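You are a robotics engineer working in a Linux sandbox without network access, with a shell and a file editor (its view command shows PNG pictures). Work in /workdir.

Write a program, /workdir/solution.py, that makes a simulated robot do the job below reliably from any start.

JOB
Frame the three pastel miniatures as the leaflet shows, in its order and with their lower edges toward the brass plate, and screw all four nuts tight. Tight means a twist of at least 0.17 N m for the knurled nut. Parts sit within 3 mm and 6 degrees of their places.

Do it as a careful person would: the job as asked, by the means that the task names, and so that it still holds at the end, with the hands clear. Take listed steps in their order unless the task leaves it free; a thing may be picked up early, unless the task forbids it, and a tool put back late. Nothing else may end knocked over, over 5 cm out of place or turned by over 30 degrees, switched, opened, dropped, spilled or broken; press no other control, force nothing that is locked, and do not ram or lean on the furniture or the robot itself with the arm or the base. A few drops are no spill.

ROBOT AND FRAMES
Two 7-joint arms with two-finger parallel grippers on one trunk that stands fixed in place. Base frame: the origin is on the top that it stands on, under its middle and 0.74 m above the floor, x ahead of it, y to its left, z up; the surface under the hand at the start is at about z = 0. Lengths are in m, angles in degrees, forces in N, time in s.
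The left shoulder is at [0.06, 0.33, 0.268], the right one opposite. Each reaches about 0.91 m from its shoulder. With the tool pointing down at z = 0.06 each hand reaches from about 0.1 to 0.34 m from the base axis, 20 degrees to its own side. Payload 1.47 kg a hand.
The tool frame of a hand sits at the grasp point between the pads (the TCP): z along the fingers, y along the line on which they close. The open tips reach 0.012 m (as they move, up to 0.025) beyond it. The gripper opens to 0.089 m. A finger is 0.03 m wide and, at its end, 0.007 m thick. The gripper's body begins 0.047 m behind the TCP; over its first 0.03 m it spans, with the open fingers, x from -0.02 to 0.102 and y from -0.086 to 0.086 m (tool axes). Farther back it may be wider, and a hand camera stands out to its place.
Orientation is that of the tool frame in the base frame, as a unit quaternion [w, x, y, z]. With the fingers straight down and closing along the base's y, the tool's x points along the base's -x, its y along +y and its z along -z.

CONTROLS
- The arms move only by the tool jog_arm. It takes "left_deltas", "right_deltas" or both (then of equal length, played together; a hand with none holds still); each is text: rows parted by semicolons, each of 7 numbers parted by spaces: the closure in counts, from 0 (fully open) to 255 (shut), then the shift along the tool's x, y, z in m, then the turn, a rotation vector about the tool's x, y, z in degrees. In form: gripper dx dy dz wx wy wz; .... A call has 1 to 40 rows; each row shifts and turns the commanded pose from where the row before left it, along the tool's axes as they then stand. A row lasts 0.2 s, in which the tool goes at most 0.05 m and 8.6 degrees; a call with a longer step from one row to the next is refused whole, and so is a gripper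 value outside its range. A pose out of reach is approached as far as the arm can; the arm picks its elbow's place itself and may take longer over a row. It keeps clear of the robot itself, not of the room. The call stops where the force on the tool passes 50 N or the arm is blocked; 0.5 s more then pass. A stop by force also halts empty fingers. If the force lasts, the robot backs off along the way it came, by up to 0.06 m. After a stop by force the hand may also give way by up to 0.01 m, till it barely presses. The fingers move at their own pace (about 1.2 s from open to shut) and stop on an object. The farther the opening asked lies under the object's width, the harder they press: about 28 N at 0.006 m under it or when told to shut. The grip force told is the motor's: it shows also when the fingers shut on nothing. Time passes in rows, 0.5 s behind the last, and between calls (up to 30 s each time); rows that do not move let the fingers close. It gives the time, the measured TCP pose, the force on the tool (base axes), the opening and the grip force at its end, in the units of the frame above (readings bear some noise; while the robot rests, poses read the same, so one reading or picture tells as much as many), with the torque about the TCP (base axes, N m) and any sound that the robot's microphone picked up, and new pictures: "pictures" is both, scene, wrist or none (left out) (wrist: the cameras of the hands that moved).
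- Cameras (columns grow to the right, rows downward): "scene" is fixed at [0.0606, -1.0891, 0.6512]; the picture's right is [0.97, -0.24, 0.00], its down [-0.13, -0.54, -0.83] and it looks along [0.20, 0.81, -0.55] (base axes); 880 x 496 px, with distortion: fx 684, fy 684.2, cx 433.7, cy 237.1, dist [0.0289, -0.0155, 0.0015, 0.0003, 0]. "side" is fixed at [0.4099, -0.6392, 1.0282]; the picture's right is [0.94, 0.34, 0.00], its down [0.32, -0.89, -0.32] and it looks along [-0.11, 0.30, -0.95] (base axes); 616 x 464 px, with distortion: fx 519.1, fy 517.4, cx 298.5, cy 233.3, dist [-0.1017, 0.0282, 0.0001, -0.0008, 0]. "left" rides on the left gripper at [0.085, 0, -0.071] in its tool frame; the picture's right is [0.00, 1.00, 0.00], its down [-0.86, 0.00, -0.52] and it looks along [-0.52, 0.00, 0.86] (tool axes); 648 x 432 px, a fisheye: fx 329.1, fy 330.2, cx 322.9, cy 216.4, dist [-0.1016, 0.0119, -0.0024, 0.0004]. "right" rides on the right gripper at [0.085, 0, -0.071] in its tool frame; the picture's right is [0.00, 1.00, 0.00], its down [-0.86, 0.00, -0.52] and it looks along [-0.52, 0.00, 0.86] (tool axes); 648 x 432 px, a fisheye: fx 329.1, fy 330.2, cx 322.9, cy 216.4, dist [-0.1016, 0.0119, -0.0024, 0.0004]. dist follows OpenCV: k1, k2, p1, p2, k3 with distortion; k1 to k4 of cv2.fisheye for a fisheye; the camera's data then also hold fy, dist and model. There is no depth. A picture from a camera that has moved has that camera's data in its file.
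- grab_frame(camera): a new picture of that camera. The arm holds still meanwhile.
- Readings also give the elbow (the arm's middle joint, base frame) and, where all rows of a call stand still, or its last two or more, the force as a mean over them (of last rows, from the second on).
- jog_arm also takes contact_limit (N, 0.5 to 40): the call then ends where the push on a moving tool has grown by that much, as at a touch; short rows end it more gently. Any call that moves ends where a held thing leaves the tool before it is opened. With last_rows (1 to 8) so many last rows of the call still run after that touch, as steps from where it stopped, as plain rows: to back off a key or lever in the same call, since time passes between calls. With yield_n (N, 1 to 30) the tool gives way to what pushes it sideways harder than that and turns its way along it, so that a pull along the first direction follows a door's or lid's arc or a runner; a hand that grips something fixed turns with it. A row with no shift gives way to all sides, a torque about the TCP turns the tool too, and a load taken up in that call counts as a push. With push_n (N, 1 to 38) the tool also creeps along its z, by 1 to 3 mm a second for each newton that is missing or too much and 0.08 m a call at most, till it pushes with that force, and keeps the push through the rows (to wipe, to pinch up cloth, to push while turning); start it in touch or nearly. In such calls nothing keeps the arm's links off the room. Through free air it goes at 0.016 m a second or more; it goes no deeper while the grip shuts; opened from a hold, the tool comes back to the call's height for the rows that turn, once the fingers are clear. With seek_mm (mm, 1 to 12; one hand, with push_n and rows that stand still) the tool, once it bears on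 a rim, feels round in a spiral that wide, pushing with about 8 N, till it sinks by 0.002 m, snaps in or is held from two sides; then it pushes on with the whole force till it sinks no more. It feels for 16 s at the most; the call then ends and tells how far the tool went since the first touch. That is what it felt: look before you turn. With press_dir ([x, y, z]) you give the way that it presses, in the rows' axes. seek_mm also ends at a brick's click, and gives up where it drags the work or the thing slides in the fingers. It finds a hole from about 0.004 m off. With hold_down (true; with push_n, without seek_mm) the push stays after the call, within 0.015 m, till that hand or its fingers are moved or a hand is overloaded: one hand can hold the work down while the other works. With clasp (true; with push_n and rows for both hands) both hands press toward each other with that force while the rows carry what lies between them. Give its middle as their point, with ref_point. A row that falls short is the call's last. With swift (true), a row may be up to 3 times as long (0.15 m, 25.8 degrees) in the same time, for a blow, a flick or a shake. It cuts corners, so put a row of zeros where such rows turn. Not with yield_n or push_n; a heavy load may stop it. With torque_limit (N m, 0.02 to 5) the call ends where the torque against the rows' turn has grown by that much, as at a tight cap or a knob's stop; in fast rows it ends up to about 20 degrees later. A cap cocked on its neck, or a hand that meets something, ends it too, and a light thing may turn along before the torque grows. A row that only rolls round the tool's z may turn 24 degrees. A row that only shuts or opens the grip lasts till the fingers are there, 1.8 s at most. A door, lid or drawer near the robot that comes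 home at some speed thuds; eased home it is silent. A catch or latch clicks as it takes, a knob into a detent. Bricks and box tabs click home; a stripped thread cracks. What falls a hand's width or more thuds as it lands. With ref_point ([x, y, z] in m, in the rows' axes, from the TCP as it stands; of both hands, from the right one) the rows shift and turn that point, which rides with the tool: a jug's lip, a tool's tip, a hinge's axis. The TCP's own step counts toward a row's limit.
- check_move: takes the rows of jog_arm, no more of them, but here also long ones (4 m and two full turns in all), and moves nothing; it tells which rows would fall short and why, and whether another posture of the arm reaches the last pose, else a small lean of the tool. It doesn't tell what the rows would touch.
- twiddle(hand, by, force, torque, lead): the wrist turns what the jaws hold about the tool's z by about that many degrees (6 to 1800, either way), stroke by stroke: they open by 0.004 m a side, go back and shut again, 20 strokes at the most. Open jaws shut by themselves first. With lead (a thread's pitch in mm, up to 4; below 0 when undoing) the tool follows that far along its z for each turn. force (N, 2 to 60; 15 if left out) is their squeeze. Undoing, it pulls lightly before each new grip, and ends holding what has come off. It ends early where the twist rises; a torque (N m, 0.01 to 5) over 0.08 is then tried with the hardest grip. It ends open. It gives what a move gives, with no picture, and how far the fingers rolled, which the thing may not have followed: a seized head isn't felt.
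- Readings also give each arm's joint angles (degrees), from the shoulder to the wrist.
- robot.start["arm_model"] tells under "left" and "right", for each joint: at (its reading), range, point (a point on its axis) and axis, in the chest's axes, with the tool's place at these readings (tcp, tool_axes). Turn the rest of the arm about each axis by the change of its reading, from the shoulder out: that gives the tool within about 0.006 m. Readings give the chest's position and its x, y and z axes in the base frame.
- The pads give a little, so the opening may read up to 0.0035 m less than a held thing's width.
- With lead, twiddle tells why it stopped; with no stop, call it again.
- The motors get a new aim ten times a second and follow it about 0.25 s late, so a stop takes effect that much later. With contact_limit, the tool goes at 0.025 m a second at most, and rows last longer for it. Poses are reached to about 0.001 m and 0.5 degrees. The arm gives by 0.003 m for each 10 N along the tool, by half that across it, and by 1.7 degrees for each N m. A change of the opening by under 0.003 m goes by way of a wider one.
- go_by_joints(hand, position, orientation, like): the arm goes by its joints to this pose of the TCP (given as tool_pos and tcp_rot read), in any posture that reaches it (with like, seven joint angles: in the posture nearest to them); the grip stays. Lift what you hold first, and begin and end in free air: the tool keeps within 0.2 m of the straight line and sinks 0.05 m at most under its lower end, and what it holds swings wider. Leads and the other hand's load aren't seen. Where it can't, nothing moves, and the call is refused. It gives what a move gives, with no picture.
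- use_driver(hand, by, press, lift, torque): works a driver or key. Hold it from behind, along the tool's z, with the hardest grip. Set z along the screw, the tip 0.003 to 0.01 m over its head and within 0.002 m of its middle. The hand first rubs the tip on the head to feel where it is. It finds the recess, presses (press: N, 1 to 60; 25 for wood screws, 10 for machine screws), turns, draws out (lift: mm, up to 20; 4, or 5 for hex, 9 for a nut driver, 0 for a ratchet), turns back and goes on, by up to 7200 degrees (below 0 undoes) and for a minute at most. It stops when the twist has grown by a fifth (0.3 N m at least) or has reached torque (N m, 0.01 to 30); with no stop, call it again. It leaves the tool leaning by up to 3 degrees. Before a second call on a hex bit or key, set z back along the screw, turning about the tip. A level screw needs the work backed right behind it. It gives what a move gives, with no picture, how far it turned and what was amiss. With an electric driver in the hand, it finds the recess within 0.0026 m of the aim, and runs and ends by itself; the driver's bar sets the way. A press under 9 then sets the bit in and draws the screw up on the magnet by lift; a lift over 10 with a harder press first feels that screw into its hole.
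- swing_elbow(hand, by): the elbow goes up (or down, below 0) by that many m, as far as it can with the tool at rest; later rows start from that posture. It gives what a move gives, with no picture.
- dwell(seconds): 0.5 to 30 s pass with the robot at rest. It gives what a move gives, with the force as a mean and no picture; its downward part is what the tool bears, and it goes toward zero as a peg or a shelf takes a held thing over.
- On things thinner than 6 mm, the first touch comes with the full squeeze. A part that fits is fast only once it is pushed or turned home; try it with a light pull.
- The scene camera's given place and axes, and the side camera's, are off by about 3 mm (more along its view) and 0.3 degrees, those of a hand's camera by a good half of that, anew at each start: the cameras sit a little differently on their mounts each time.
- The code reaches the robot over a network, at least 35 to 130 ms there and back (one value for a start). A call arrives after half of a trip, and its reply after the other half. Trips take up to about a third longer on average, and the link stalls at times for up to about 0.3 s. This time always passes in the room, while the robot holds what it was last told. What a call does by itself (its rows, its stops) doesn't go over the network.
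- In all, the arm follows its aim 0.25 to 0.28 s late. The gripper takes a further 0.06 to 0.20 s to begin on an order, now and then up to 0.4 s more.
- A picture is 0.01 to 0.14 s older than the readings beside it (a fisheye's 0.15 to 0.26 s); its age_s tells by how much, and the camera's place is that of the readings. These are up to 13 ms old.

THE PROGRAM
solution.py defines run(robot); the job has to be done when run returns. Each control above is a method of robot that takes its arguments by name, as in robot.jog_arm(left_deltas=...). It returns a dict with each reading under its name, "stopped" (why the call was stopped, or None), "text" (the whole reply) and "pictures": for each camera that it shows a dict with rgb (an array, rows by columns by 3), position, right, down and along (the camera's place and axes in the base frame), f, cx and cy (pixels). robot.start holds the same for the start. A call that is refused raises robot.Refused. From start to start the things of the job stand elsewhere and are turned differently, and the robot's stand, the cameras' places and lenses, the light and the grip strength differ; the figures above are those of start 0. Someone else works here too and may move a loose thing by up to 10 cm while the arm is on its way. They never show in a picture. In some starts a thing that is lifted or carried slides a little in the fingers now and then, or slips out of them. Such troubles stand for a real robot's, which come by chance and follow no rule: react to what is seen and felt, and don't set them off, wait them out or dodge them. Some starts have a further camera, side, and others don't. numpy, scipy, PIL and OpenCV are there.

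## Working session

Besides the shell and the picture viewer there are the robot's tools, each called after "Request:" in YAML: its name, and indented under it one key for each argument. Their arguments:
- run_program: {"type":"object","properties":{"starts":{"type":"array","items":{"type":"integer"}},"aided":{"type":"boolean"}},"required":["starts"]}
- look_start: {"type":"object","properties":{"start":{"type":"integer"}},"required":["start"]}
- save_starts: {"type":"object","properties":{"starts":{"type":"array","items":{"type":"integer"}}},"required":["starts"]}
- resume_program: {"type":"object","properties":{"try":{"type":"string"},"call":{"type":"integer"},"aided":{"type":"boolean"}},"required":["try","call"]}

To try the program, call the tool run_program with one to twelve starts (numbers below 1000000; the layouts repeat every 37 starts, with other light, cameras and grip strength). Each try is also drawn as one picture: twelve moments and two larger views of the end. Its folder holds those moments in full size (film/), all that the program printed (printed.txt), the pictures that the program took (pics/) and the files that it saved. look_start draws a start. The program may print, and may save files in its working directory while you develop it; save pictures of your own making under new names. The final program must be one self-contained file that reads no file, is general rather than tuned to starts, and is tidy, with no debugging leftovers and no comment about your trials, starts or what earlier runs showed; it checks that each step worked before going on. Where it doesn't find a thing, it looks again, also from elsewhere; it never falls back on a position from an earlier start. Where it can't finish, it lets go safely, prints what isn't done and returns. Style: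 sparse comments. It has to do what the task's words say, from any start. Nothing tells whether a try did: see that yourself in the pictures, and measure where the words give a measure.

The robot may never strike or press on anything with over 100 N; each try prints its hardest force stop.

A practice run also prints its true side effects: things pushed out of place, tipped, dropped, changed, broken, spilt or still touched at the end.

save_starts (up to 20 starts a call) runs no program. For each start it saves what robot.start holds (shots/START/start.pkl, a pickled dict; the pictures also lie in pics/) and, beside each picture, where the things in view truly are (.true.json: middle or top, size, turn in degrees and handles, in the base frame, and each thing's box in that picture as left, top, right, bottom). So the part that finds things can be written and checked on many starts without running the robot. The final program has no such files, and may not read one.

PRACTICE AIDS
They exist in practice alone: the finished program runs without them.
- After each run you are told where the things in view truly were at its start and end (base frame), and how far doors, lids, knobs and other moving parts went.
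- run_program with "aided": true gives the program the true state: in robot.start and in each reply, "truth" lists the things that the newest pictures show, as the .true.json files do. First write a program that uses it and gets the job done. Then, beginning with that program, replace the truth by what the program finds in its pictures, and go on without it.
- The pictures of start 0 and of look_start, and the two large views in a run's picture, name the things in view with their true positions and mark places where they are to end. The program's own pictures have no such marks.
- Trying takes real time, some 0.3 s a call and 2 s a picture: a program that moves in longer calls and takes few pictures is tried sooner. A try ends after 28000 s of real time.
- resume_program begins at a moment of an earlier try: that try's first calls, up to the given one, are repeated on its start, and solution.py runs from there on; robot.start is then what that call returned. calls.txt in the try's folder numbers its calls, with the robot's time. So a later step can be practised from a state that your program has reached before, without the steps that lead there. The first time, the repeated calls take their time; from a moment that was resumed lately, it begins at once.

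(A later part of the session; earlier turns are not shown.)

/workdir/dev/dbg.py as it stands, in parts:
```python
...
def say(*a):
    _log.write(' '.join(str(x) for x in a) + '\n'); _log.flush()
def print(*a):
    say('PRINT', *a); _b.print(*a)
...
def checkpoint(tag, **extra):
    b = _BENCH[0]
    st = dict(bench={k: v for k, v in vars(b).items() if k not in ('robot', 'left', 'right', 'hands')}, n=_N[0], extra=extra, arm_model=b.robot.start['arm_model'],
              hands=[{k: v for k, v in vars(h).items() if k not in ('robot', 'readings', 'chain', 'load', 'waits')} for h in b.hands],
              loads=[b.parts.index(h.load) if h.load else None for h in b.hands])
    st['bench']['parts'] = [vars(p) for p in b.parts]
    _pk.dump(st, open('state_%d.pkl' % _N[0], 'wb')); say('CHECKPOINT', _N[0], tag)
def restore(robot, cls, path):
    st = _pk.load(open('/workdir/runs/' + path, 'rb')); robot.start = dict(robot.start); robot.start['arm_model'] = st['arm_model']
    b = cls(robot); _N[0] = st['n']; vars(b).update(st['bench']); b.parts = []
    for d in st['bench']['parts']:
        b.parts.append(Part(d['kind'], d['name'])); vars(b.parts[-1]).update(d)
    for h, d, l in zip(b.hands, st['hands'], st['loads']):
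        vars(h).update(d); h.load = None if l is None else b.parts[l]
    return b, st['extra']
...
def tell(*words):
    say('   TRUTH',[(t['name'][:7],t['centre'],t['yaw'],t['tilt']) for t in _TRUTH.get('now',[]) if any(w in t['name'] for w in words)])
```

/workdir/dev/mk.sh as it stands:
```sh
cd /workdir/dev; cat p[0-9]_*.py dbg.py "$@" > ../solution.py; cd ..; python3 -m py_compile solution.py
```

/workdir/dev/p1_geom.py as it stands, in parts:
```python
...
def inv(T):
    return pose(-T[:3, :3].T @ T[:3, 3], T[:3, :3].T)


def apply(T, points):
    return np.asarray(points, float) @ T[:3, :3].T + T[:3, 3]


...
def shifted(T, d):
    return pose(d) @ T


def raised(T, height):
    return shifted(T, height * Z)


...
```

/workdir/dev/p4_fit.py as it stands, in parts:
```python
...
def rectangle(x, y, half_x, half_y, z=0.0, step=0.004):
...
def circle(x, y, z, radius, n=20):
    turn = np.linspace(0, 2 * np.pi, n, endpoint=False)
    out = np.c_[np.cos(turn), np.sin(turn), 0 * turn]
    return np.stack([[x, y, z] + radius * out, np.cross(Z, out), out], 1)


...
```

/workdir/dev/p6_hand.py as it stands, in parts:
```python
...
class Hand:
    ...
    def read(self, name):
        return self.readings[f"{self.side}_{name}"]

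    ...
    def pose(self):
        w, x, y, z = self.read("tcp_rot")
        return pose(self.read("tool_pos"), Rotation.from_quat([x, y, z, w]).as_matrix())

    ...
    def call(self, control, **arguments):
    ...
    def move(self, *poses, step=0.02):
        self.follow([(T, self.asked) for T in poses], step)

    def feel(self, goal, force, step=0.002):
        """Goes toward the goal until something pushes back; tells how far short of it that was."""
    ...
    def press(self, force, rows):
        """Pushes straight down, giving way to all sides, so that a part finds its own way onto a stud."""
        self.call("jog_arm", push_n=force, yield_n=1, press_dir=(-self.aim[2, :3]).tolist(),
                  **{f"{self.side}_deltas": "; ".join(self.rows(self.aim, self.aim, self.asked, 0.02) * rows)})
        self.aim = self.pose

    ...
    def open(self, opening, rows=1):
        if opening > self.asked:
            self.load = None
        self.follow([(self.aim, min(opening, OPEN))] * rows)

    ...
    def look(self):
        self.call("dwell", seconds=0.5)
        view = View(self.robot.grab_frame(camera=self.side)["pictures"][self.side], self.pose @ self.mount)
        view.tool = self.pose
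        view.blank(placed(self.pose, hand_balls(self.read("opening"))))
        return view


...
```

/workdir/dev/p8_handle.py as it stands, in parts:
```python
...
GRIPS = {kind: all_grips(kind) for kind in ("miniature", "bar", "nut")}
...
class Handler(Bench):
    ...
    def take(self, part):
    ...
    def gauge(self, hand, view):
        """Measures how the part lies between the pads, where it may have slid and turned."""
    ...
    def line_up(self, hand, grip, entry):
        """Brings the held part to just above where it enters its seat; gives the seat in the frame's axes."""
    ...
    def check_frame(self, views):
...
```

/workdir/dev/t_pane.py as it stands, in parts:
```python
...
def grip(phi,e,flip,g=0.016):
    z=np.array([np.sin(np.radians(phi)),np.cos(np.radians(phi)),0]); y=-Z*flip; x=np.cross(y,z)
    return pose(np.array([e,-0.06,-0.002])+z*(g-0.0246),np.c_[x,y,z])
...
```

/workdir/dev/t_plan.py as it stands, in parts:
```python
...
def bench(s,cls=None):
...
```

```bash
cd /workdir && cat dev/e9.py; ls runs | tail -30; ls runs/014_start0 | head -30; tail -30 runs/014_start0/log.txt | cut -c1-260; tail -5 runs/014_start0/calls.txt | cut -c1-300
```

```text
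def run(robot):
    import os
    s=os.getcwd().split('start')[-1]
    b,x=restore(robot,Framer,'014_start%s/state_%d.pkl'%(s,{'0':210,'1':231,'4':228}[s]))
    hand=[h for h in b.hands if h.load][0]
    grip=EdgeGrip.planned(x['skew'],-0.025 if s=='4' else 0); hand.hold=hand.hold@pose([0,0.008,0])
    b.lay_pane(hand,grip); h,z=b.touch([0,0,0.017],5); say('touch',z); h.move(raised(h.aim,0.06)); b.look(h); tell('pane','back'); checkpoint('pane laid')
003_start0
004_start0
005_start0
006_start32
007_start32
008_start11
008_start27
009_start11
009_start27
009_start4
010_start0
010_start1
010_start4
010_start5
011_start0
012_start1
013_start1
014_start0
014_start1
014_start4
015_start1
016_start4
017_start4
018_start1
019_start4
calls.txt
film
film.png
log.pkl
log.txt
pics
printed.txt
solution.py
state_198.pkl
state_210.pkl
state_226.pkl
state_229.pkl
state_235.pkl
state_52.pkl
    l jog #208 284s [ 0.372  -0.0346  0.071 ] o0.0123 F [0.5, 0.2, -0.5]    follow<take_pane<run<<module>
    l jog #209 286s [ 0.372  -0.0346  0.0707] o0.0038 F [1.0, -0.1, -0.3]    follow<open<take_pane<run
    l jog #210 288s [ 0.3724 -0.0346  0.1492] o0.0038 F [0.1, 0.8, -1.8]    follow<move<take_pane<run
pane left 20
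CHECKPOINT 210 pane held
    l jog #211 291s [ 0.3668 -0.248   0.1264] o0.0038 F [-1.0, 0.4, -2.8]    follow<move<carry<lay_pane
    r go_ #212 294s [ 0.2811 -0.7089  0.2495] o0.0231 F [-0.1, -0.2, 0.7] [-62  -7   2 121   0  66  69]   swing<go<look_at<watch_pane
    r go_ #213 297s [ 0.4853 -0.3256  0.2188] o0.0231 F [-0.5, 0.3, 0.3] [  0  -8   0 127   0  61 138]   swing<go<look_at<watch_pane
    view 48 r look<look_at<watch_pane<lay_pane<run<<module>
    r go_ #216 299s [ 0.4708 -0.1152  0.2193] o0.0231 F [0.2, -0.2, 0.2] [ 13  -1  14 119   0  62 139]   swing<go<look_at<watch_pane
    view 49 r look<look_at<watch_pane<lay_pane<run<<module>
watch 2 0.6175639 [-0.15  9.23 -2.26 -0.2  -0.26 -0.54]
    l jog #219 302s [ 0.3575 -0.2501  0.0858] o0.0038 F [-0.6, -0.5, -1.9]    follow<move<lay_pane<run
    r go_ #220 303s [ 0.4922 -0.0999  0.1413] o0.0231 F [-0.6, 0.3, 0.1] [ 27  10   1 120   0  50 139]   swing<go<look_at<watch_pane
    view 50 r look<look_at<watch_pane<lay_pane<run<<module>
    r go_ #223 307s [ 0.4809 -0.3152  0.1417] o0.0231 F [0.0, 0.8, 0.4] [ 12  -2 -10 135  -1  47  97]   swing<go<look_at<watch_pane
    view 51 r look<look_at<watch_pane<lay_pane<run<<module>
watch 2 0.6419764 [-0.35  0.19  0.65  0.1  -0.22  0.15]
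    l jog #226 309s [ 0.3573 -0.2498  0.0831] o0.0038 F [0.4, 0.1, -0.8]    follow<move<lay_pane<run
CHECKPOINT 226 pane lined up
    l jog #227 311s [ 0.3582 -0.251   0.0693] o0.0038 F [-0.3, 0.2, -1.5]    feel<lay_pane<run<<module>
short 0.0
    view 52 r look<lay_pane<run<<module>
CHECKPOINT 229 pane on far studs
    l jog #230 317s [ 0.3621 -0.2542  0.068 ] o0.0520 F [-0.5, 0.5, 0.0]    follow<lay_pane<run<<module>
    view 53 r look<lay_pane<run<<module>
    l jog #233 321s [ 0.3213 -0.2372  0.1296] o0.0520 F [-0.5, 0.4, 0.1]    follow<move<lay_pane<run
    view 54 r look<run<<module>
   TRUTH [('acrylic', [0.427, -0.25, 0.04], -90.0, 0), ('frame b', [0.428, -0.25, 0.03], -90.0, 0)]
CHECKPOINT 235 pane laid
231 318.1 s dwell
232 318.2 s grab_frame
233 320.8 s jog_arm
234 321.9 s dwell
235 321.9 s grab_frame
```

```bash
cd /workdir && cat shots/0/pics/000_left.true.json | python3 -c "
import json,sys
d=json.load(sys.stdin)
t=d['things'] if isinstance(d,dict) else d
for x in t: print(x)
"; ls dev; cat dev/t_plan.py; cat dev/mont.py
```

```text
{'name': 'sunset miniature', 'centre': [0.184, -0.234, 0.011], 'size': [0.054, 0.076, 0.011], 'yaw': -121.0, 'tilt': 7, 'foot_top_z': [0.0, 0.022], 'box': [140, -106, 235, -36]}
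{'name': 'birch miniature', 'centre': [0.252, -0.145, 0.016], 'size': [0.054, 0.076, 0.011], 'yaw': -100.0, 'tilt': 0, 'foot_top_z': [0.01, 0.021], 'box': [225, -87, 300, -17]}
{'name': 'moonlight miniature', 'centre': [0.288, -0.25, 0.016], 'size': [0.054, 0.076, 0.011], 'yaw': -90.0, 'tilt': 0, 'foot_top_z': [0.01, 0.021], 'box': [121, -49, 214, 36]}
{'name': 'spacer bar', 'centre': [0.444, -0.559, 0.017], 'size': [0.018, 0.116, 0.013], 'yaw': -103.0, 'tilt': 0, 'foot_top_z': [0.01, 0.023], 'box': [15, 108, 50, 190]}
{'name': 'spacer bar', 'centre': [0.265, -0.446, 0.017], 'size': [0.018, 0.116, 0.013], 'yaw': 31.0, 'tilt': 0, 'foot_top_z': [0.01, 0.023], 'box': [31, -18, 94, 67]}
{'name': 'acrylic pane', 'centre': [0.373, 0.025, 0.04], 'size': [0.26, 0.12, 0.004], 'yaw': 0.0, 'tilt': 0, 'foot_top_z': [0.038, 0.042], 'box': [356, -71, 555, 186]}
{'name': 'knurled nut', 'centre': [0.441, -0.408, 0.018], 'size': [0.025, 0.025, 0.016], 'yaw': -7.0, 'tilt': 0, 'foot_top_z': [0.01, 0.026], 'box': [70, 124, 90, 149]}
{'name': 'knurled nut', 'centre': [0.208, -0.348, 0.008], 'size': [0.025, 0.025, 0.016], 'yaw': 40.0, 'tilt': 0, 'foot_top_z': [0.0, 0.016], 'box': [93, -53, 133, -16]}
{'name': 'knurled nut', 'centre': [0.192, -0.539, 0.008], 'size': [0.025, 0.025, 0.016], 'yaw': -121.0, 'tilt': 0, 'foot_top_z': [0.0, 0.016]}
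{'name': 'knurled nut', 'centre': [0.296, -0.593, 0.018], 'size': [0.025, 0.025, 0.016], 'yaw': -168.0, 'tilt': 0, 'foot_top_z': [0.01, 0.026], 'box': [12, 65, 23, 85]}
{'name': 'frame back', 'centre': [0.428, -0.25, 0.03], 'size': [0.26, 0.12, 0.04], 'yaw': -90.0, 'tilt': 0, 'foot_top_z': [0.01, 0.05], 'box': [64, 40, 295, 173]}
{'name': 'leaflet', 'centre': [0.643, -0.252, 0.133], 'size': [0.42, 0.193, 0.265], 'yaw': -92.0, 'tilt': 0, 'foot_top_z': [0.0, 0.265], 'box': [17, 193, 379, 466]}
{'name': 'framing work board', 'centre': [0.373, -0.25, 0.019], 'size': [0.76, 0.3, 0.038], 'yaw': -90.0, 'tilt': 0, 'foot_top_z': [0.0, 0.038], 'box': [-7, -39, 575, 200]}
aid.py
ba0.pkl
base0.py
dbg.py
e6.py
e7.py
e8.py
e9.py
lg.sh
lib.py
mk.sh
mont.py
old
p0_head.py
p1_geom.py
p2_kin.py
p3_cam.py
p4_fit.py
p5_parts.py
p6_hand.py
p7_bench.py
p8_handle.py
p9_job.py
rectfn.py
t_ba.py
t_ba2.py
t_clr.py
t_kin.py
t_m.py
t_mast.py
t_pane.py
t_plan.py
t_rect.py
truth.pkl
exec(open('/workdir/dev/lib.py').read())
TR=pickle.load(open('/workdir/dev/truth.pkl','rb'))
class Rb:
    Refused=Exception
def truth_pose(b,t):
    n=t['name'].split()[0]; name={'spacer':'bar','knurled':'nut'}.get(n,n); kind=kind_of(name); c=np.array(t['centre']); h=SIZE[kind][2]
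    if t['tilt']>80:
        R=rot(Z,t['yaw'])@rot(X,90); R=R if R[:,2]@b.board[:3,1]<0 else R@rot(X,180); return name,pose(c+R[:,2]*h/2,R)
    H=b.resting(kind,c,t['yaw'])
    return name,min(H,key=lambda T:abs(tilt_of(T)-t['tilt'])+1000*abs((T[:3,3]-T[:3,2]*h/2)[2]-c[2]))
def bench(s,cls=None):
    r=Rb(); r.start=pickle.load(open(f'/workdir/shots/{s}/start.pkl','rb')); b=(cls or Handler)(r)
    t=[t for t in TR[s] if 'back' in t['name']][0]; b.frame=pose([*t['centre'][:2],MAT_TOP],rot(Z,t['yaw'])); b.board=level(b.frame,0)
    t=[t for t in TR[s] if t['name']=='leaflet'][0]; b.leaflet=pose([*t['centre'][:2],0],rot(Z,t['yaw']))@pose([0,-0.0955,0.006])
    b.parts.append(Part('pane','pane',b.board@pose([*PANE_STAND,0.042],rot(Z,-90))))
    for t in TR[s]:
        if t['name'].split()[0] in ORDER+('spacer','knurled'):
            name,T=truth_pose(b,t); b.parts.append(Part(kind_of(name),name,T)); b.parts[-1].t=t
    return b
if __name__=='__main__':
  for s in [int(a) for a in sys.argv[1:]] or range(37):
    b=bench(s,Framer); o=[]; t0=time.time()
    for kind in ('miniature','bar','nut'):
        if kind=='nut':
            try: h,g,T=b.pane_plan(b.parts[0]); o.append('pane:%s%d/%d/%.0f'%(h.side[0],g.skew,gap(T,b.parts[0].T)[1]+.5,1000*g.T[0,3]))
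            except Trouble: o.append('pane:NONE')
        if kind=='nut': b.parts[0].T=b.frame@pose([0,0,0.017]); b.parts[0].seat=pose([0,0,0.017])
        for p in [p for p in b.parts if p.kind==kind]:
            dt=abs(tilt_of(p.T)-p.t['tilt']); dz=(p.T[:3,3]-p.T[:3,2]*SIZE[kind][2]/2)[2]-p.t['centre'][2]
            if dt>3 or abs(dz)>0.0015: o.append('[rest %s %.0f/%d %.1f]'%(p.name,tilt_of(p.T),p.t['tilt'],dz*1000))
            seats=b.seats(p); r=next(b.picks(p,seats),None)
            if r is None: o.append(p.name+':NONE')
            elif not r[1] or r[0].grip.cost>0.5 or len(r[0].exits)>1: o.append('%s:%s%s%.1f%s'%(p.name[:3],r[0].hand.side[0],'' if r[1] else 'S',r[0].grip.cost,'x' if len(r[0].exits)>1 else ''))
            p.T=seats[0]; p.seat=inv(b.frame)@p.T
    print(s,'%.1fs'%(time.time()-t0),[round(heading(b.parking(h)[0][0][:3,0])) for h in b.hands],' '.join(o),flush=True)
import sys, cv2, numpy as np
def mont(files, cols, out, scale=1.0, labels=None):
    ims=[]
    for i,f in enumerate(files):
        im=cv2.imread(f) if isinstance(f,str) else f
        if im is None: im=np.zeros((100,100,3),np.uint8)
        im=cv2.resize(im,None,fx=scale,fy=scale,interpolation=cv2.INTER_AREA if scale<1 else cv2.INTER_CUBIC)
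        if labels: cv2.putText(im,str(labels[i]),(4,16),0,0.55,(0,255,255),1,cv2.LINE_AA)
        ims.append(im)
    h=max(i.shape[0] for i in ims); w=max(i.shape[1] for i in ims)
    rows=(len(ims)+cols-1)//cols
    M=np.zeros((rows*h,cols*w,3),np.uint8)
    for i,im in enumerate(ims):
        r,c=divmod(i,cols); M[r*h:r*h+im.shape[0],c*w:c*w+im.shape[1]]=im
    cv2.imwrite(out,M)
if __name__=='__main__':
    out=sys.argv[1]; cols=int(sys.argv[2]); sc=float(sys.argv[3]); fs=sys.argv[4:]
    mont(fs,cols,out,sc,[f.split('/')[-1][:-4] if 'shots' not in f else f.split('/')[1] for f in fs])
```

```bash
cd /workdir && python3 - <<'E'
import re
s=open('dev/e8.py').read()
open('dev/loc.py','w').write(s.split('def run')[0])
open('dev/e8.py','w').write('def run'+s.split('def run')[1])
E
cat > dev/e10.py <<'E'
def run(robot):
    b,x=restore(robot,Framer,'014_start0/state_235.pkl')
    p=[p for p in b.parts if p.kind=='nut'][0]
    say('PART',p.T[:3,3]); hand,grip,direct=b.take(p); say('took',hand.side,grip.pitch,direct)
    seat=b.line_up(hand,grip,0.0); tell('nut','back'); say('seat',(b.frame@seat)[:3,3], 'hold',hand.hold)
    checkpoint('nut lined up',seat=seat)
    goal=b.frame@seat@inv(hand.hold)
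    short=hand.feel(raised(goal,-0.009),5); say('short',short,hand.pose[2,3]-goal[2,3]); b.look(hand); tell('nut','back')
    checkpoint('nut on',seat=seat)
    hand.load=None
    for i in range(3):
        r=hand.call('twiddle',hand=hand.side,by=720,force=15,torque=0.25,lead=1.0); say(r['text']); b.look(hand); tell('nut','back')
        say([t for t in _TRUTH['now'] if 'nut' in t['name']])
E
sh dev/mk.sh aid.py loc.py e10.py
```

```text
(no output)
```

Request:
resume_program:
  try: "014_start0"
  call: 235
  aided: true

```text
start 0: the program ran to its end; ended at 527 s after 35 calls; force stops 0; side effects: none; picture: runs/020_start0/film.png
truly, at the start (base frame, m): sunset miniature middle [0.184, -0.234, 0.011], turned -121.0 degrees; birch miniature middle [0.252, -0.145, 0.016], turned -100.0 degrees; moonlight miniature middle [0.288, -0.25, 0.016], turned -90.0 degrees; spacer bar middle [0.444, -0.559, 0.017], turned -103.0 degrees; spacer bar middle [0.265, -0.446, 0.017], turned 31.0 degrees; acrylic pane middle [0.373, 0.025, 0.04], turned 0.0 degrees; knurled nut middle [0.441, -0.408, 0.018], turned -7.0 degrees; knurled nut middle [0.208, -0.348, 0.008], turned 40.0 degrees; knurled nut middle [0.192, -0.539, 0.008], turned -121.0 degrees; knurled nut middle [0.296, -0.593, 0.018], turned -168.0 degrees; frame back middle [0.428, -0.25, 0.03], turned -90.0 degrees; leaflet middle [0.643, -0.252, 0.133], turned -92.0 degrees; framing work board middle [0.373, -0.25, 0.019], turned -90.0 degrees
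truly, at the end (base frame, m): sunset miniature middle [0.429, -0.178, 0.028], turned -90.0 degrees; birch miniature middle [0.43, -0.25, 0.028], turned -89.0 degrees; moonlight miniature middle [0.431, -0.323, 0.028], turned -89.0 degrees; spacer bar middle [0.425, -0.132, 0.031], turned -90.0 degrees; spacer bar middle [0.427, -0.37, 0.032], turned -90.0 degrees; acrylic pane middle [0.426, -0.251, 0.04], turned -90.0 degrees; knurled nut middle [0.38, -0.132, 0.05], turned -107.0 degrees; knurled nut middle [0.208, -0.348, 0.008], turned 40.0 degrees; knurled nut middle [0.192, -0.539, 0.008], turned -121.0 degrees; knurled nut middle [0.296, -0.593, 0.018], turned -168.0 degrees; framing work board middle [0.373, -0.25, 0.019], turned -90.0 degrees; frame back middle [0.426, -0.25, 0.03], turned -90.0 degrees; leaflet middle [0.643, -0.252, 0.133], turned -92.0 degrees
```

```bash
cd /workdir && sed -E "s/\{[\"'](left|right) joints allow[^}]*\}//; s/ +/ /g" runs/020_start0/log.txt | cut -c1-900 | grep -v '^\[{' | tail -90
```

```text
 TRUTH [('knurled', [0.383, -0.132, 0.069], -90.0, 0), ('knurled', [0.208, -0.348, 0.008], 40.0, 0), ('knurled', [0.192, -0.539, 0.008], -121.0, 0), ('knurled', [0.296, -0.593, 0.018], -168.0, 0), ('frame b', [0.428, -0.25, 0.03], -90.0, 0)]
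seat [ 0.3832 -0.1317 0.066 ] hold [[ 0.2588 0.9659 -0.0034 -0.0007]
 [ 0.9659 -0.2588 -0.0005 -0.0002]
 [-0.0014 -0.0032 -1. 0.0131]
 [ 0. 0. 0. 1. ]]
CHECKPOINT 258 nut lined up
 r jog #259 360s [ 0.3827 -0.1322 0.0775] o0.0249 F [-0.1, 0.0, -0.3] TOUCH feel<run<<module>
short 0.007384424534197992 -0.0016155754658020022
 view 5 r look<run<<module>
 TRUTH [('knurled', [0.382, -0.132, 0.056], -91.0, 0), ('knurled', [0.208, -0.348, 0.008], 40.0, 0), ('knurled', [0.192, -0.539, 0.008], -121.0, 0), ('knurled', [0.296, -0.593, 0.018], -168.0, 0), ('frame b', [0.427, -0.251, 0.03], -90.0, 0)]
CHECKPOINT 261 nut on
 r twi #262 412s [ 0.3816 -0.1322 0.0754] o0.0381 F [0.3, 0.2, -0.4] {'fingers rolled': 720.0, 'strokes': 6} run<<module>
time: 411.9
left_tool_pos: [0.4494, 0.5552, 0.2804]
left_tcp_rot: [0.001, 0.966, 0.26, 0.001]
left_ft_force: [0.3, -0.2, 0.4]
left_mean force: [-0.04, -0.11, -0.27]
left_wrist_torque: [-0.02, 0.03, -0.01]
left_opening: 0.0517
left_gripper_force: 0.0
left_joint angles: [-26.7, -5.5, -3.2, 114.4, -0.2, 71.0, 0.2]
left_elbow: [0.0795, 0.3447, 0.5622]
right_tool_pos: [0.3816, -0.1322, 0.0754]
right_tcp_rot: [-0.004, 0.991, -0.137, -0.005]
right_ft_force: [0.3, 0.2, -0.4]
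right_mean force: [0.04, 0.15, 0.0]
right_wrist_torque: [0.0, 0.02, -0.01]
right_opening: 0.0381
right_gripper_force: 0.0
right_joint angles: [11.7, -1.4, 19.7, 147.1, 2.3, 34.3, 45.2]
right_elbow: [0.0975, -0.3047, 0.5608]
chest position: [0.0, -0.0, 0.2681]
chest axes: [[1.0, 0.0, 0.0], [0.0, 1.0, 0.0], [0.0, 0.0, 1.0]]
fingers rolled: 720.0
strokes: 6
 view 6 r look<run<<module>
 TRUTH [('knurled', [0.382, -0.132, 0.054], -92.0, 0), ('knurled', [0.208, -0.348, 0.008], 40.0, 0), ('knurled', [0.192, -0.539, 0.008], -121.0, 0), ('knurled', [0.296, -0.593, 0.018], -168.0, 0), ('frame b', [0.427, -0.251, 0.03], -90.0, 0)]
 r twi #265 464s [ 0.3808 -0.1325 0.0728] o0.0381 F [0.2, 0.4, 0.1] {'fingers rolled': 720.0, 'strokes': 6} run<<module>
time: 464.4
left_tool_pos: [0.4494, 0.5552, 0.2804]
left_tcp_rot: [0.001, 0.966, 0.26, 0.001]
left_ft_force: [0.0, 0.1, -0.6]
left_mean force: [-0.03, 0.17, -0.18]
left_wrist_torque: [0.01, 0.0, 0.03]
left_opening: 0.0517
left_gripper_force: 0.0
left_joint angles: [-26.7, -5.5, -3.2, 114.4, -0.2, 71.0, 0.2]
left_elbow: [0.0795, 0.3447, 0.5622]
right_tool_pos: [0.3808, -0.1325, 0.0728]
right_tcp_rot: [-0.012, 0.99, -0.138, -0.004]
right_ft_force: [0.2, 0.4, 0.1]
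right_mean force: [-0.19, 0.22, 0.08]
right_wrist_torque: [0.0, -0.02, -0.02]
right_opening: 0.0381
right_gripper_force: 0.1
right_joint angles: [14.1, -1.4, 17.1, 147.9, 3.3, 33.1, 44.3]
right_elbow: [0.0954, -0.3047, 0.5603]
chest position: [0.0, -0.0, 0.2681]
chest axes: [[1.0, 0.0, 0.0], [0.0, 1.0, 0.0], [0.0, 0.0, 1.0]]
fingers rolled: 720.0
strokes: 6
 view 7 r look<run<<module>
 TRUTH [('knurled', [0.381, -0.132, 0.052], -94.0, 0), ('knurled', [0.208, -0.348, 0.008], 40.0, 0), ('knurled', [0.192, -0.539, 0.008], -121.0, 0), ('knurled', [0.296, -0.593, 0.018], -168.0, 0), ('frame b', [0.427, -0.251, 0.03], -90.0, 0)]
 r twi #268 526s [ 0.3809 -0.1318 0.0718] o0.0381 F [-0.4, 0.2, -0.4] the twist at the wrist rose to the torque asked for {'fingers rolled': 681.0, 'strokes': 7} run<<module>
time: 525.9
left_tool_pos: [0.4494, 0.5552, 0.2804]
left_tcp_rot: [0.001, 0.966, 0.26, 0.001]
left_ft_force: [0.4, 0.0, 0.9]
left_mean force: [0.26, 0.0, 0.3]
left_wrist_torque: [0.03, 0.0, -0.01]
left_opening: 0.0517
left_gripper_force: 0.1
left_joint angles: [-26.7, -5.5, -3.3, 114.4, -0.2, 71.0, 0.2]
left_elbow: [0.0795, 0.3447, 0.5622]
right_tool_pos: [0.3809, -0.1318, 0.0718]
right_tcp_rot: [-0.015, 0.993, 0.119, -0.003]
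right_ft_force: [-0.4, 0.2, -0.4]
right_mean force: [0.0, 0.0, 0.06]
right_wrist_torque: [0.04, -0.03, -0.01]
right_opening: 0.0381
right_gripper_force: 0.1
right_joint angles: [15.2, -1.2, 16.0, 147.9, 3.6, 32.9, 14.4]
right_elbow: [0.1014, -0.3061, 0.562]
chest position: [0.0, -0.0, 0.2681]
chest axes: [[1.0, 0.0, 0.0], [0.0, 1.0, 0.0], [0.0, 0.0, 1.0]]
fingers rolled: 681.0
strokes: 7
stopped: the twist at the wrist rose to the torque asked for
 view 8 r look<run<<module>
 TRUTH [('knurled', [0.38, -0.132, 0.05], -107.0, 0), ('knurled', [0.208, -0.348, 0.008], 40.0, 0), ('knurled', [0.192, -0.539, 0.008], -121.0, 0), ('knurled', [0.296, -0.593, 0.018], -168.0, 0), ('frame b', [0.426, -0.25, 0.03], -90.0, 0)]
```

```bash
cd /workdir && grep '^\[{' runs/020_start0/log.txt | tail -1 | cut -c1-400; cat > dev/e10.py <<'E'
def run(robot):
    b,x=restore(robot,Framer,'020_start0/state_258.pkl'); hand=b.right; seat=x['seat']
    def t(): 
        v=b.look(hand); say('   TRUTH',[(t['name'][:7],t['centre'],t['yaw'],t['tilt']) for t in _TRUTH['now'] if 'back' in t['name'] or ('nut' in t['name'] and t['centre'][2]>0.03)]); return v
    for off in ([0,0,0],[0.001,0,0],[0,0.002,0],[-0.002,0,0],[0,-0.003,0],[0,0,0]):
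        b.line_up(hand,GRIPS['nut'][0],0) if 0 else None
        v=t(); b.gauge(hand,v); b.check_frame([v])
        goal=shifted(b.frame@seat@inv(hand.hold),off); hand.move(raised(goal,0.004))
        hand.feel(raised(goal,-0.005),5); say('OFF',off,'depth %.4f'%(hand.pose[2,3]-goal[2,3])); t()
        hand.press(5,8); say('pressed %.4f'%(hand.pose[2,3]-goal[2,3]),hand.pose[:3,3]-goal[:3,3]); t()
        if any(off): hand.move(raised(hand.aim,0.01))
        elif b.__dict__.setdefault('k',0): break
        else: b.k=1; hand.move(raised(hand.aim,0.01))
    hand.open(0.034,rows=3); t()
    for tq in (0.25,0.25,0.25,0.35,0.5,0.7,1.0):
        r=hand.call('twiddle',hand=hand.side,by=1800,force=15,torque=tq,lead=1.0); say(tq); t()
E
sh dev/mk.sh aid.py loc.py e10.py
```

```text
[{'name': 'knurled nut', 'centre': [0.38, -0.132, 0.05], 'size': [0.025, 0.025, 0.016], 'yaw': -107.0, 'tilt': 0, 'foot_top_z': [0.042, 0.057]}, {'name': 'knurled nut', 'centre': [0.208, -0.348, 0.008], 'size': [0.025, 0.025, 0.016], 'yaw': 40.0, 'tilt': 0, 'foot_top_z': [0.0, 0.016]}, {'name': 'knurled nut', 'centre': [0.192, -0.539, 0.008], 'size': [0.025, 0.025, 0.016], 'yaw': -121.0, 'tilt': 0
```

Request:
resume_program:
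  try: "020_start0"
  call: 23
  aided: true

```text
start 0: the program crashed; ended at 34 s after 1 calls; force stops 0; side effects: none; picture: runs/021_start0/film.png
truly, at the start (base frame, m): sunset miniature middle [0.184, -0.234, 0.011], turned -121.0 degrees; birch miniature middle [0.252, -0.145, 0.016], turned -100.0 degrees; moonlight miniature middle [0.288, -0.25, 0.016], turned -90.0 degrees; spacer bar middle [0.444, -0.559, 0.017], turned -103.0 degrees; spacer bar middle [0.265, -0.446, 0.017], turned 31.0 degrees; acrylic pane middle [0.373, 0.025, 0.04], turned 0.0 degrees; knurled nut middle [0.441, -0.408, 0.018], turned -7.0 degrees; knurled nut middle [0.208, -0.348, 0.008], turned 40.0 degrees; knurled nut middle [0.192, -0.539, 0.008], turned -121.0 degrees; knurled nut middle [0.296, -0.593, 0.018], turned -168.0 degrees; frame back middle [0.428, -0.25, 0.03], turned -90.0 degrees; leaflet middle [0.643, -0.252, 0.133], turned -92.0 degrees; framing work board middle [0.373, -0.25, 0.019], turned -90.0 degrees
truly, at the end (base frame, m): sunset miniature middle [0.184, -0.234, 0.011], turned -121.0 degrees; birch miniature middle [0.252, -0.145, 0.016], turned -100.0 degrees; moonlight miniature middle [0.288, -0.25, 0.016], turned -90.0 degrees; spacer bar middle [0.444, -0.559, 0.017], turned -103.0 degrees; spacer bar middle [0.265, -0.446, 0.017], turned 31.0 degrees; acrylic pane middle [0.373, 0.025, 0.04], turned 0.0 degrees; knurled nut middle [0.441, -0.408, 0.018], turned -7.0 degrees; knurled nut middle [0.208, -0.348, 0.008], turned 40.0 degrees; knurled nut middle [0.192, -0.539, 0.008], turned -121.0 degrees; knurled nut middle [0.296, -0.593, 0.018], turned -168.0 degrees; leaflet middle [0.643, -0.252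, 0.133], turned -92.0 degrees; frame back middle [0.428, -0.25, 0.03], turned -90.0 degrees; framing work board middle [0.373, -0.25, 0.019], turned -90.0 degrees
Traceback (most recent call last):
  File "solution.py", line 1635, in run
    v=t(); b.gauge(hand,v); b.check_frame([v])
  File "solution.py", line 1632, in t
    v=b.look(hand); say('   TRUTH',[(t['name'][:7],t['centre'],t['yaw'],t['tilt']) for t in _TRUTH['now'] if 'back' in t['name'] or ('nut' in t['name'] and t['centre'][2]>0.03)]); return v
  File "solution.py", line 1000, in look
    view = hand.look()
  File "solution.py", line 1586, in _look
    try: v = _look0(self)
             ~~~~~~^^^^^^
  File "solution.py", line 782, in look
    self.call("dwell", seconds=0.5)
    ~~~~~~~~~^^^^^^^^^^^^^^^^^^^^^^
  File "solution.py", line 1566, in _call
    r = _call0(self, control, **kw)
  File "solution.py", line 714, in call
    raise Trouble(f"the {name} slipped out of the fingers")
<run_path>.Trouble: the nut slipped out of the fingers
```

```bash
cd /workdir && head -3 runs/020_start0/calls.txt; tail -15 runs/020_start0/calls.txt
```

```text
1 5.9 s go_by_joints
2 8.1 s go_by_joints
3 9.2 s dwell
256 357.6 s dwell
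257 357.7 s grab_frame
258 358.7 s jog_arm
259 360.2 s jog_arm
260 361.3 s dwell
261 361.3 s grab_frame
262 411.9 s twiddle
263 412.9 s dwell
264 413.0 s grab_frame
265 464.4 s twiddle
266 465.5 s dwell
267 465.6 s grab_frame
268 525.9 s twiddle
269 527.0 s dwell
270 527.0 s grab_frame
```

Request:
resume_program:
  try: "020_start0"
  call: 258
  aided: true

```text
start 0: the program crashed; ended at 379 s after 22 calls; force stops 0; side effects: frame nut0 is still touched; picture: runs/022_start0/film.png
truly, at the start (base frame, m): sunset miniature middle [0.184, -0.234, 0.011], turned -121.0 degrees; birch miniature middle [0.252, -0.145, 0.016], turned -100.0 degrees; moonlight miniature middle [0.288, -0.25, 0.016], turned -90.0 degrees; spacer bar middle [0.444, -0.559, 0.017], turned -103.0 degrees; spacer bar middle [0.265, -0.446, 0.017], turned 31.0 degrees; acrylic pane middle [0.373, 0.025, 0.04], turned 0.0 degrees; knurled nut middle [0.441, -0.408, 0.018], turned -7.0 degrees; knurled nut middle [0.208, -0.348, 0.008], turned 40.0 degrees; knurled nut middle [0.192, -0.539, 0.008], turned -121.0 degrees; knurled nut middle [0.296, -0.593, 0.018], turned -168.0 degrees; frame back middle [0.428, -0.25, 0.03], turned -90.0 degrees; leaflet middle [0.643, -0.252, 0.133], turned -92.0 degrees; framing work board middle [0.373, -0.25, 0.019], turned -90.0 degrees
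truly, at the end (base frame, m): sunset miniature middle [0.428, -0.179, 0.032], turned -89.0 degrees; birch miniature middle [0.429, -0.251, 0.031], turned -89.0 degrees; moonlight miniature middle [0.43, -0.323, 0.029], turned -90.0 degrees; spacer bar middle [0.424, -0.133, 0.037], turned -90.0 degrees; spacer bar middle [0.427, -0.37, 0.033], turned -90.0 degrees; acrylic pane middle [0.426, -0.253, 0.043], turned -89.0 degrees; knurled nut middle [0.379, -0.133, 0.062], turned -92.0 degrees; knurled nut middle [0.208, -0.348, 0.008], turned 40.0 degrees; knurled nut middle [0.192, -0.539, 0.008], turned -121.0 degrees; knurled nut middle [0.296, -0.593, 0.018], turned -168.0 degrees; framing work board middle [0.373, -0.25, 0.019], turned -90.0 degrees; frame back middle [0.425, -0.251, 0.033], turned -89.0 degrees; leaflet middle [0.643, -0.252, 0.133], turned -92.0 degrees
Traceback (most recent call last):
  File "solution.py", line 1635, in run
    v=t(); b.gauge(hand,v); b.check_frame([v])
                            ~~~~~~~~~~~~~^^^^^
  File "solution.py", line 1316, in check_frame
    raise Trouble("the frame is not where it was")
<run_path>.Trouble: the frame is not where it was
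```

```bash
cd /workdir && sed -E "s/\{[\"'](left|right) joints allow[^}]*\}//; s/ +/ /g; s/<run<<module>|run<<module>//" runs/022_start0/log.txt | cut -c1-260 | grep -v 'view\|follow<move'
```

```text
 TRUTH [('knurled', [0.383, -0.132, 0.061], -90.0, 0), ('frame b', [0.428, -0.25, 0.03], -90.0, 0)]
 r jog #262 362s [ 0.3822 -0.1323 0.0775] o0.0247 F [-2.6, 0.5, 1.6] TOUCH feel
OFF [0, 0, 0] depth -0.0016
 TRUTH [('knurled', [0.382, -0.132, 0.056], -90.0, 0), ('frame b', [0.427, -0.251, 0.03], -90.0, 0)]
 r jog #265 366s [ 0.3822 -0.1323 0.0775] o0.0247 F [0.6, 0.6, 4.2] press
pressed -0.0016 [-0.0019 -0.0003 -0.0016]
 TRUTH [('knurled', [0.382, -0.132, 0.056], -90.0, 0), ('frame b', [0.427, -0.251, 0.03], -90.0, 0)]
 TRUTH [('knurled', [0.381, -0.133, 0.063], -91.0, 2), ('frame b', [0.426, -0.25, 0.03], -90.0, 0)]
 r jog #272 373s [ 0.3805 -0.1332 0.0772] o0.0247 F [0.1, -0.2, 0.4] TOUCH feel
OFF [0.001, 0, 0] depth -0.0021
 TRUTH [('knurled', [0.38, -0.133, 0.056], -92.0, 0), ('frame b', [0.426, -0.252, 0.03], -90.0, 0)]
 r jog #275 376s [ 0.3805 -0.1331 0.0772] o0.0247 F [-0.9, 0.1, 4.5] press
pressed -0.0021 [-0.0011 -0.0007 -0.0021]
 TRUTH [('knurled', [0.38, -0.133, 0.056], -92.0, 0), ('frame b', [0.426, -0.252, 0.03], -90.0, 0)]
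 TRUTH [('knurled', [0.379, -0.133, 0.062], -92.0, 1), ('frame b', [0.425, -0.251, 0.033], -89.0, 1)]
```

```bash
cd /workdir && cat > dev/e10.py <<'E'
def run(robot):
  try:
    b,x=restore(robot,Framer,'020_start0/state_258.pkl'); hand=b.right; seat=x['seat']
    def t(): 
        v=b.look(hand); say('   TRUTH',[(t['name'][:7],t['centre'],t['yaw'],t['tilt']) for t in _TRUTH['now'] if 'back' in t['name'] or ('nut' in t['name'] and t['centre'][2]>0.03)]); return v
    for off in ([0,0.004,0],[0,0.003,0],[0,0.002,0],[0,0.001,0]):
        goal=shifted(b.frame@seat@inv(hand.hold),off); hand.move(raised(goal,0.004))
        hand.feel(raised(goal,-0.005),5); say('OFF',off,'depth %.4f'%(hand.pose[2,3]-goal[2,3])); t()
        if hand.pose[2,3]-goal[2,3]<-0.001: break
        hand.move(raised(hand.aim,0.004))
    hand.open(0.034,rows=3); t()
    for tq in (0.25,0.25,0.25,0.35,0.5,0.7,1.0):
        r=hand.call('twiddle',hand=hand.side,by=1800,force=15,torque=tq,lead=1.0); say(tq); t()
  except Exception: say(_tb.format_exc())
E
sh dev/mk.sh aid.py loc.py e10.py
```

```text
(no output)
```

Request:
resume_program:
  try: "020_start0"
  call: 258
  aided: true

```text
start 0: the program ran to its end; ended at 692 s after 33 calls; force stops 0; side effects: none; picture: runs/023_start0/film.png
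truly, at the start (base frame, m): sunset miniature middle [0.184, -0.234, 0.011], turned -121.0 degrees; birch miniature middle [0.252, -0.145, 0.016], turned -100.0 degrees; moonlight miniature middle [0.288, -0.25, 0.016], turned -90.0 degrees; spacer bar middle [0.444, -0.559, 0.017], turned -103.0 degrees; spacer bar middle [0.265, -0.446, 0.017], turned 31.0 degrees; acrylic pane middle [0.373, 0.025, 0.04], turned 0.0 degrees; knurled nut middle [0.441, -0.408, 0.018], turned -7.0 degrees; knurled nut middle [0.208, -0.348, 0.008], turned 40.0 degrees; knurled nut middle [0.192, -0.539, 0.008], turned -121.0 degrees; knurled nut middle [0.296, -0.593, 0.018], turned -168.0 degrees; frame back middle [0.428, -0.25, 0.03], turned -90.0 degrees; leaflet middle [0.643, -0.252, 0.133], turned -92.0 degrees; framing work board middle [0.373, -0.25, 0.019], turned -90.0 degrees
truly, at the end (base frame, m): sunset miniature middle [0.432, -0.221, 0.028], turned -118.0 degrees; birch miniature middle [0.396, -0.287, 0.029], turned -117.0 degrees; moonlight miniature middle [0.363, -0.348, 0.028], turned -119.0 degrees; spacer bar middle [0.45, -0.178, 0.031], turned -119.0 degrees; spacer bar middle [0.336, -0.387, 0.032], turned -118.0 degrees; acrylic pane middle [0.393, -0.283, 0.04], turned -119.0 degrees; knurled nut middle [0.411, -0.156, 0.05], turned -148.0 degrees; knurled nut middle [0.208, -0.348, 0.008], turned 40.0 degrees; knurled nut middle [0.192, -0.539, 0.008], turned -121.0 degrees; knurled nut middle [0.296, -0.593, 0.018], turned -168.0 degrees; framing work board middle [0.373, -0.25, 0.019], turned -90.0 degrees; frame back middle [0.394, -0.282, 0.03], turned -119.0 degrees; leaflet middle [0.643, -0.252, 0.133], turned -92.0 degrees
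```

```bash
cd /workdir && sed -E "s/\{[\"'](left|right) joints allow[^}]*\}//; s/ +/ /g; s/<run<<module>|run<<module>//" runs/023_start0/log.txt | cut -c1-330 | grep -v 'view\|follow<move'
```

```text
 r jog #260 361s [ 0.3828 -0.1296 0.0778] o0.0244 F [-0.3, -2.0, -2.8] TOUCH feel
OFF [0, 0.004, 0] depth -0.0013
 TRUTH [('knurled', [0.383, -0.129, 0.057], -94.0, 0), ('frame b', [0.428, -0.248, 0.03], -90.0, 0)]
 r jog #265 366s [ 0.3832 -0.1289 0.0778] o0.0244 F [0.1, 0.0, -0.5] TOUCH feel
OFF [0, 0.003, 0] depth -0.0013
 TRUTH [('knurled', [0.383, -0.129, 0.056], -94.0, 0), ('frame b', [0.427, -0.248, 0.03], -90.0, 0)]
 r jog #268 368s [ 0.3831 -0.129 0.0778] o0.0342 F [-0.5, 0.0, -0.8] follow<open
 TRUTH [('knurled', [0.383, -0.129, 0.056], -94.0, 0), ('frame b', [0.427, -0.248, 0.03], -90.0, 0)]
 r twi #271 434s [ 0.3823 -0.1284 0.0746] o0.0380 F [-0.1, 0.4, -0.8] {'fingers rolled': 1010.0, 'strokes': 7} 
0.25
 TRUTH [('knurled', [0.382, -0.128, 0.053], -24.0, 0), ('frame b', [0.427, -0.247, 0.03], -90.0, 0)]
 r twi #274 498s [ 0.381 -0.1281 0.0726] o0.0380 F [0.0, 0.4, -1.0] {'fingers rolled': 890.0, 'strokes': 6} 
0.25
 TRUTH [('knurled', [0.381, -0.128, 0.05], 165.0, 0), ('frame b', [0.426, -0.247, 0.03], -90.0, 0)]
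 r twi #277 534s [ 0.3806 -0.1282 0.0713] o0.0380 F [0.6, -0.8, -0.4] the twist at the wrist rose to the torque asked for {'fingers rolled': 258.0, 'strokes': 4} 
0.25
 TRUTH [('knurled', [0.381, -0.128, 0.05], -115.0, 0), ('frame b', [0.426, -0.247, 0.03], -90.0, 0)]
 r twi #280 583s [ 0.3829 -0.1317 0.0713] o0.0380 F [0.2, -0.2, -0.2] the twist at the wrist rose to the torque asked for {'fingers rolled': 210.0, 'strokes': 7} 
0.35
 TRUTH [('knurled', [0.387, -0.134, 0.05], -121.0, 0), ('frame b', [0.42, -0.257, 0.03], -96.0, 0)]
 r twi #283 637s [ 0.3868 -0.1358 0.0722] o0.0380 F [1.4, -0.3, -0.1] the twist at the wrist rose to the torque asked for {'fingers rolled': 489.0, 'strokes': 6} 
0.5
 TRUTH [('knurled', [0.388, -0.135, 0.05], -142.0, 0), ('frame b', [0.389, -0.262, 0.03], -110.0, 0)]
 r twi #286 670s [ 0.3878 -0.1357 0.0716] o0.0575 F [-0.1, 0.3, 0.2] it turns too hard, or the strokes slip, at about 0.50 N m {'fingers rolled': 152.0, 'strokes': 4} 
0.7
 TRUTH [('knurled', [0.394, -0.131, 0.05], -142.0, 0), ('frame b', [0.39, -0.259, 0.03], -112.0, 0)]
 r twi #289 691s [ 0.3888 -0.1349 0.0701] o0.0001 F [-0.1, -0.9, 0.3] the grip shut on nothing {'fingers rolled': 106.0, 'strokes': 2} 
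1.0
 TRUTH [('knurled', [0.411, -0.156, 0.05], -148.0, 0), ('frame b', [0.394, -0.282, 0.03], -119.0, 0)]
```

```bash
cd /workdir
cat > dev/t_dist.py <<'E'
exec(open('/workdir/dev/t_plan.py').read().split("if __name__")[0])
im=np.full((700,1100,3),255,np.uint8)
def px(p): return (int(550+p[0]*1000),int(150-p[1]*1000))
cv2.rectangle(im,px((-.38,.095)),px((.38,-.205)),(0,0,0)); cv2.rectangle(im,px((-.13,.06)),px((.13,-.06)),(0,0,0)); cv2.rectangle(im,px((-.335,.075)),px((-.215,-.185)),(200,0,0))
P=[];seen=set()
for s in range(37):
    b=bench(s)
    key=tuple(b.frame[:2,3].round(3))
    if key not in seen:
        seen.add(key)
        for q,c in ((np.zeros(3),(0,0,0)),(b.left.chain.shoulder,(0,160,0)),(b.right.chain.shoulder,(160,0,160))): cv2.circle(im,px(apply(inv(b.board),q)),8,c,1)
    for p in b.parts[1:]:
        q=apply(inv(b.board),p.T[:3,3]); P.append(q); cv2.circle(im,px(q),3,{'nut':(0,180,220),'bar':(0,0,0),'miniature':(0,0,255)}[p.kind],-1)
P=np.array(P); print(P.min(0),P.max(0)); cv2.imwrite('/workdir/v/a.png',im)
E
python3 dev/t_dist.py
```

```text
[-0.373 -0.336  0.011] [0.378 0.11  0.026]
```

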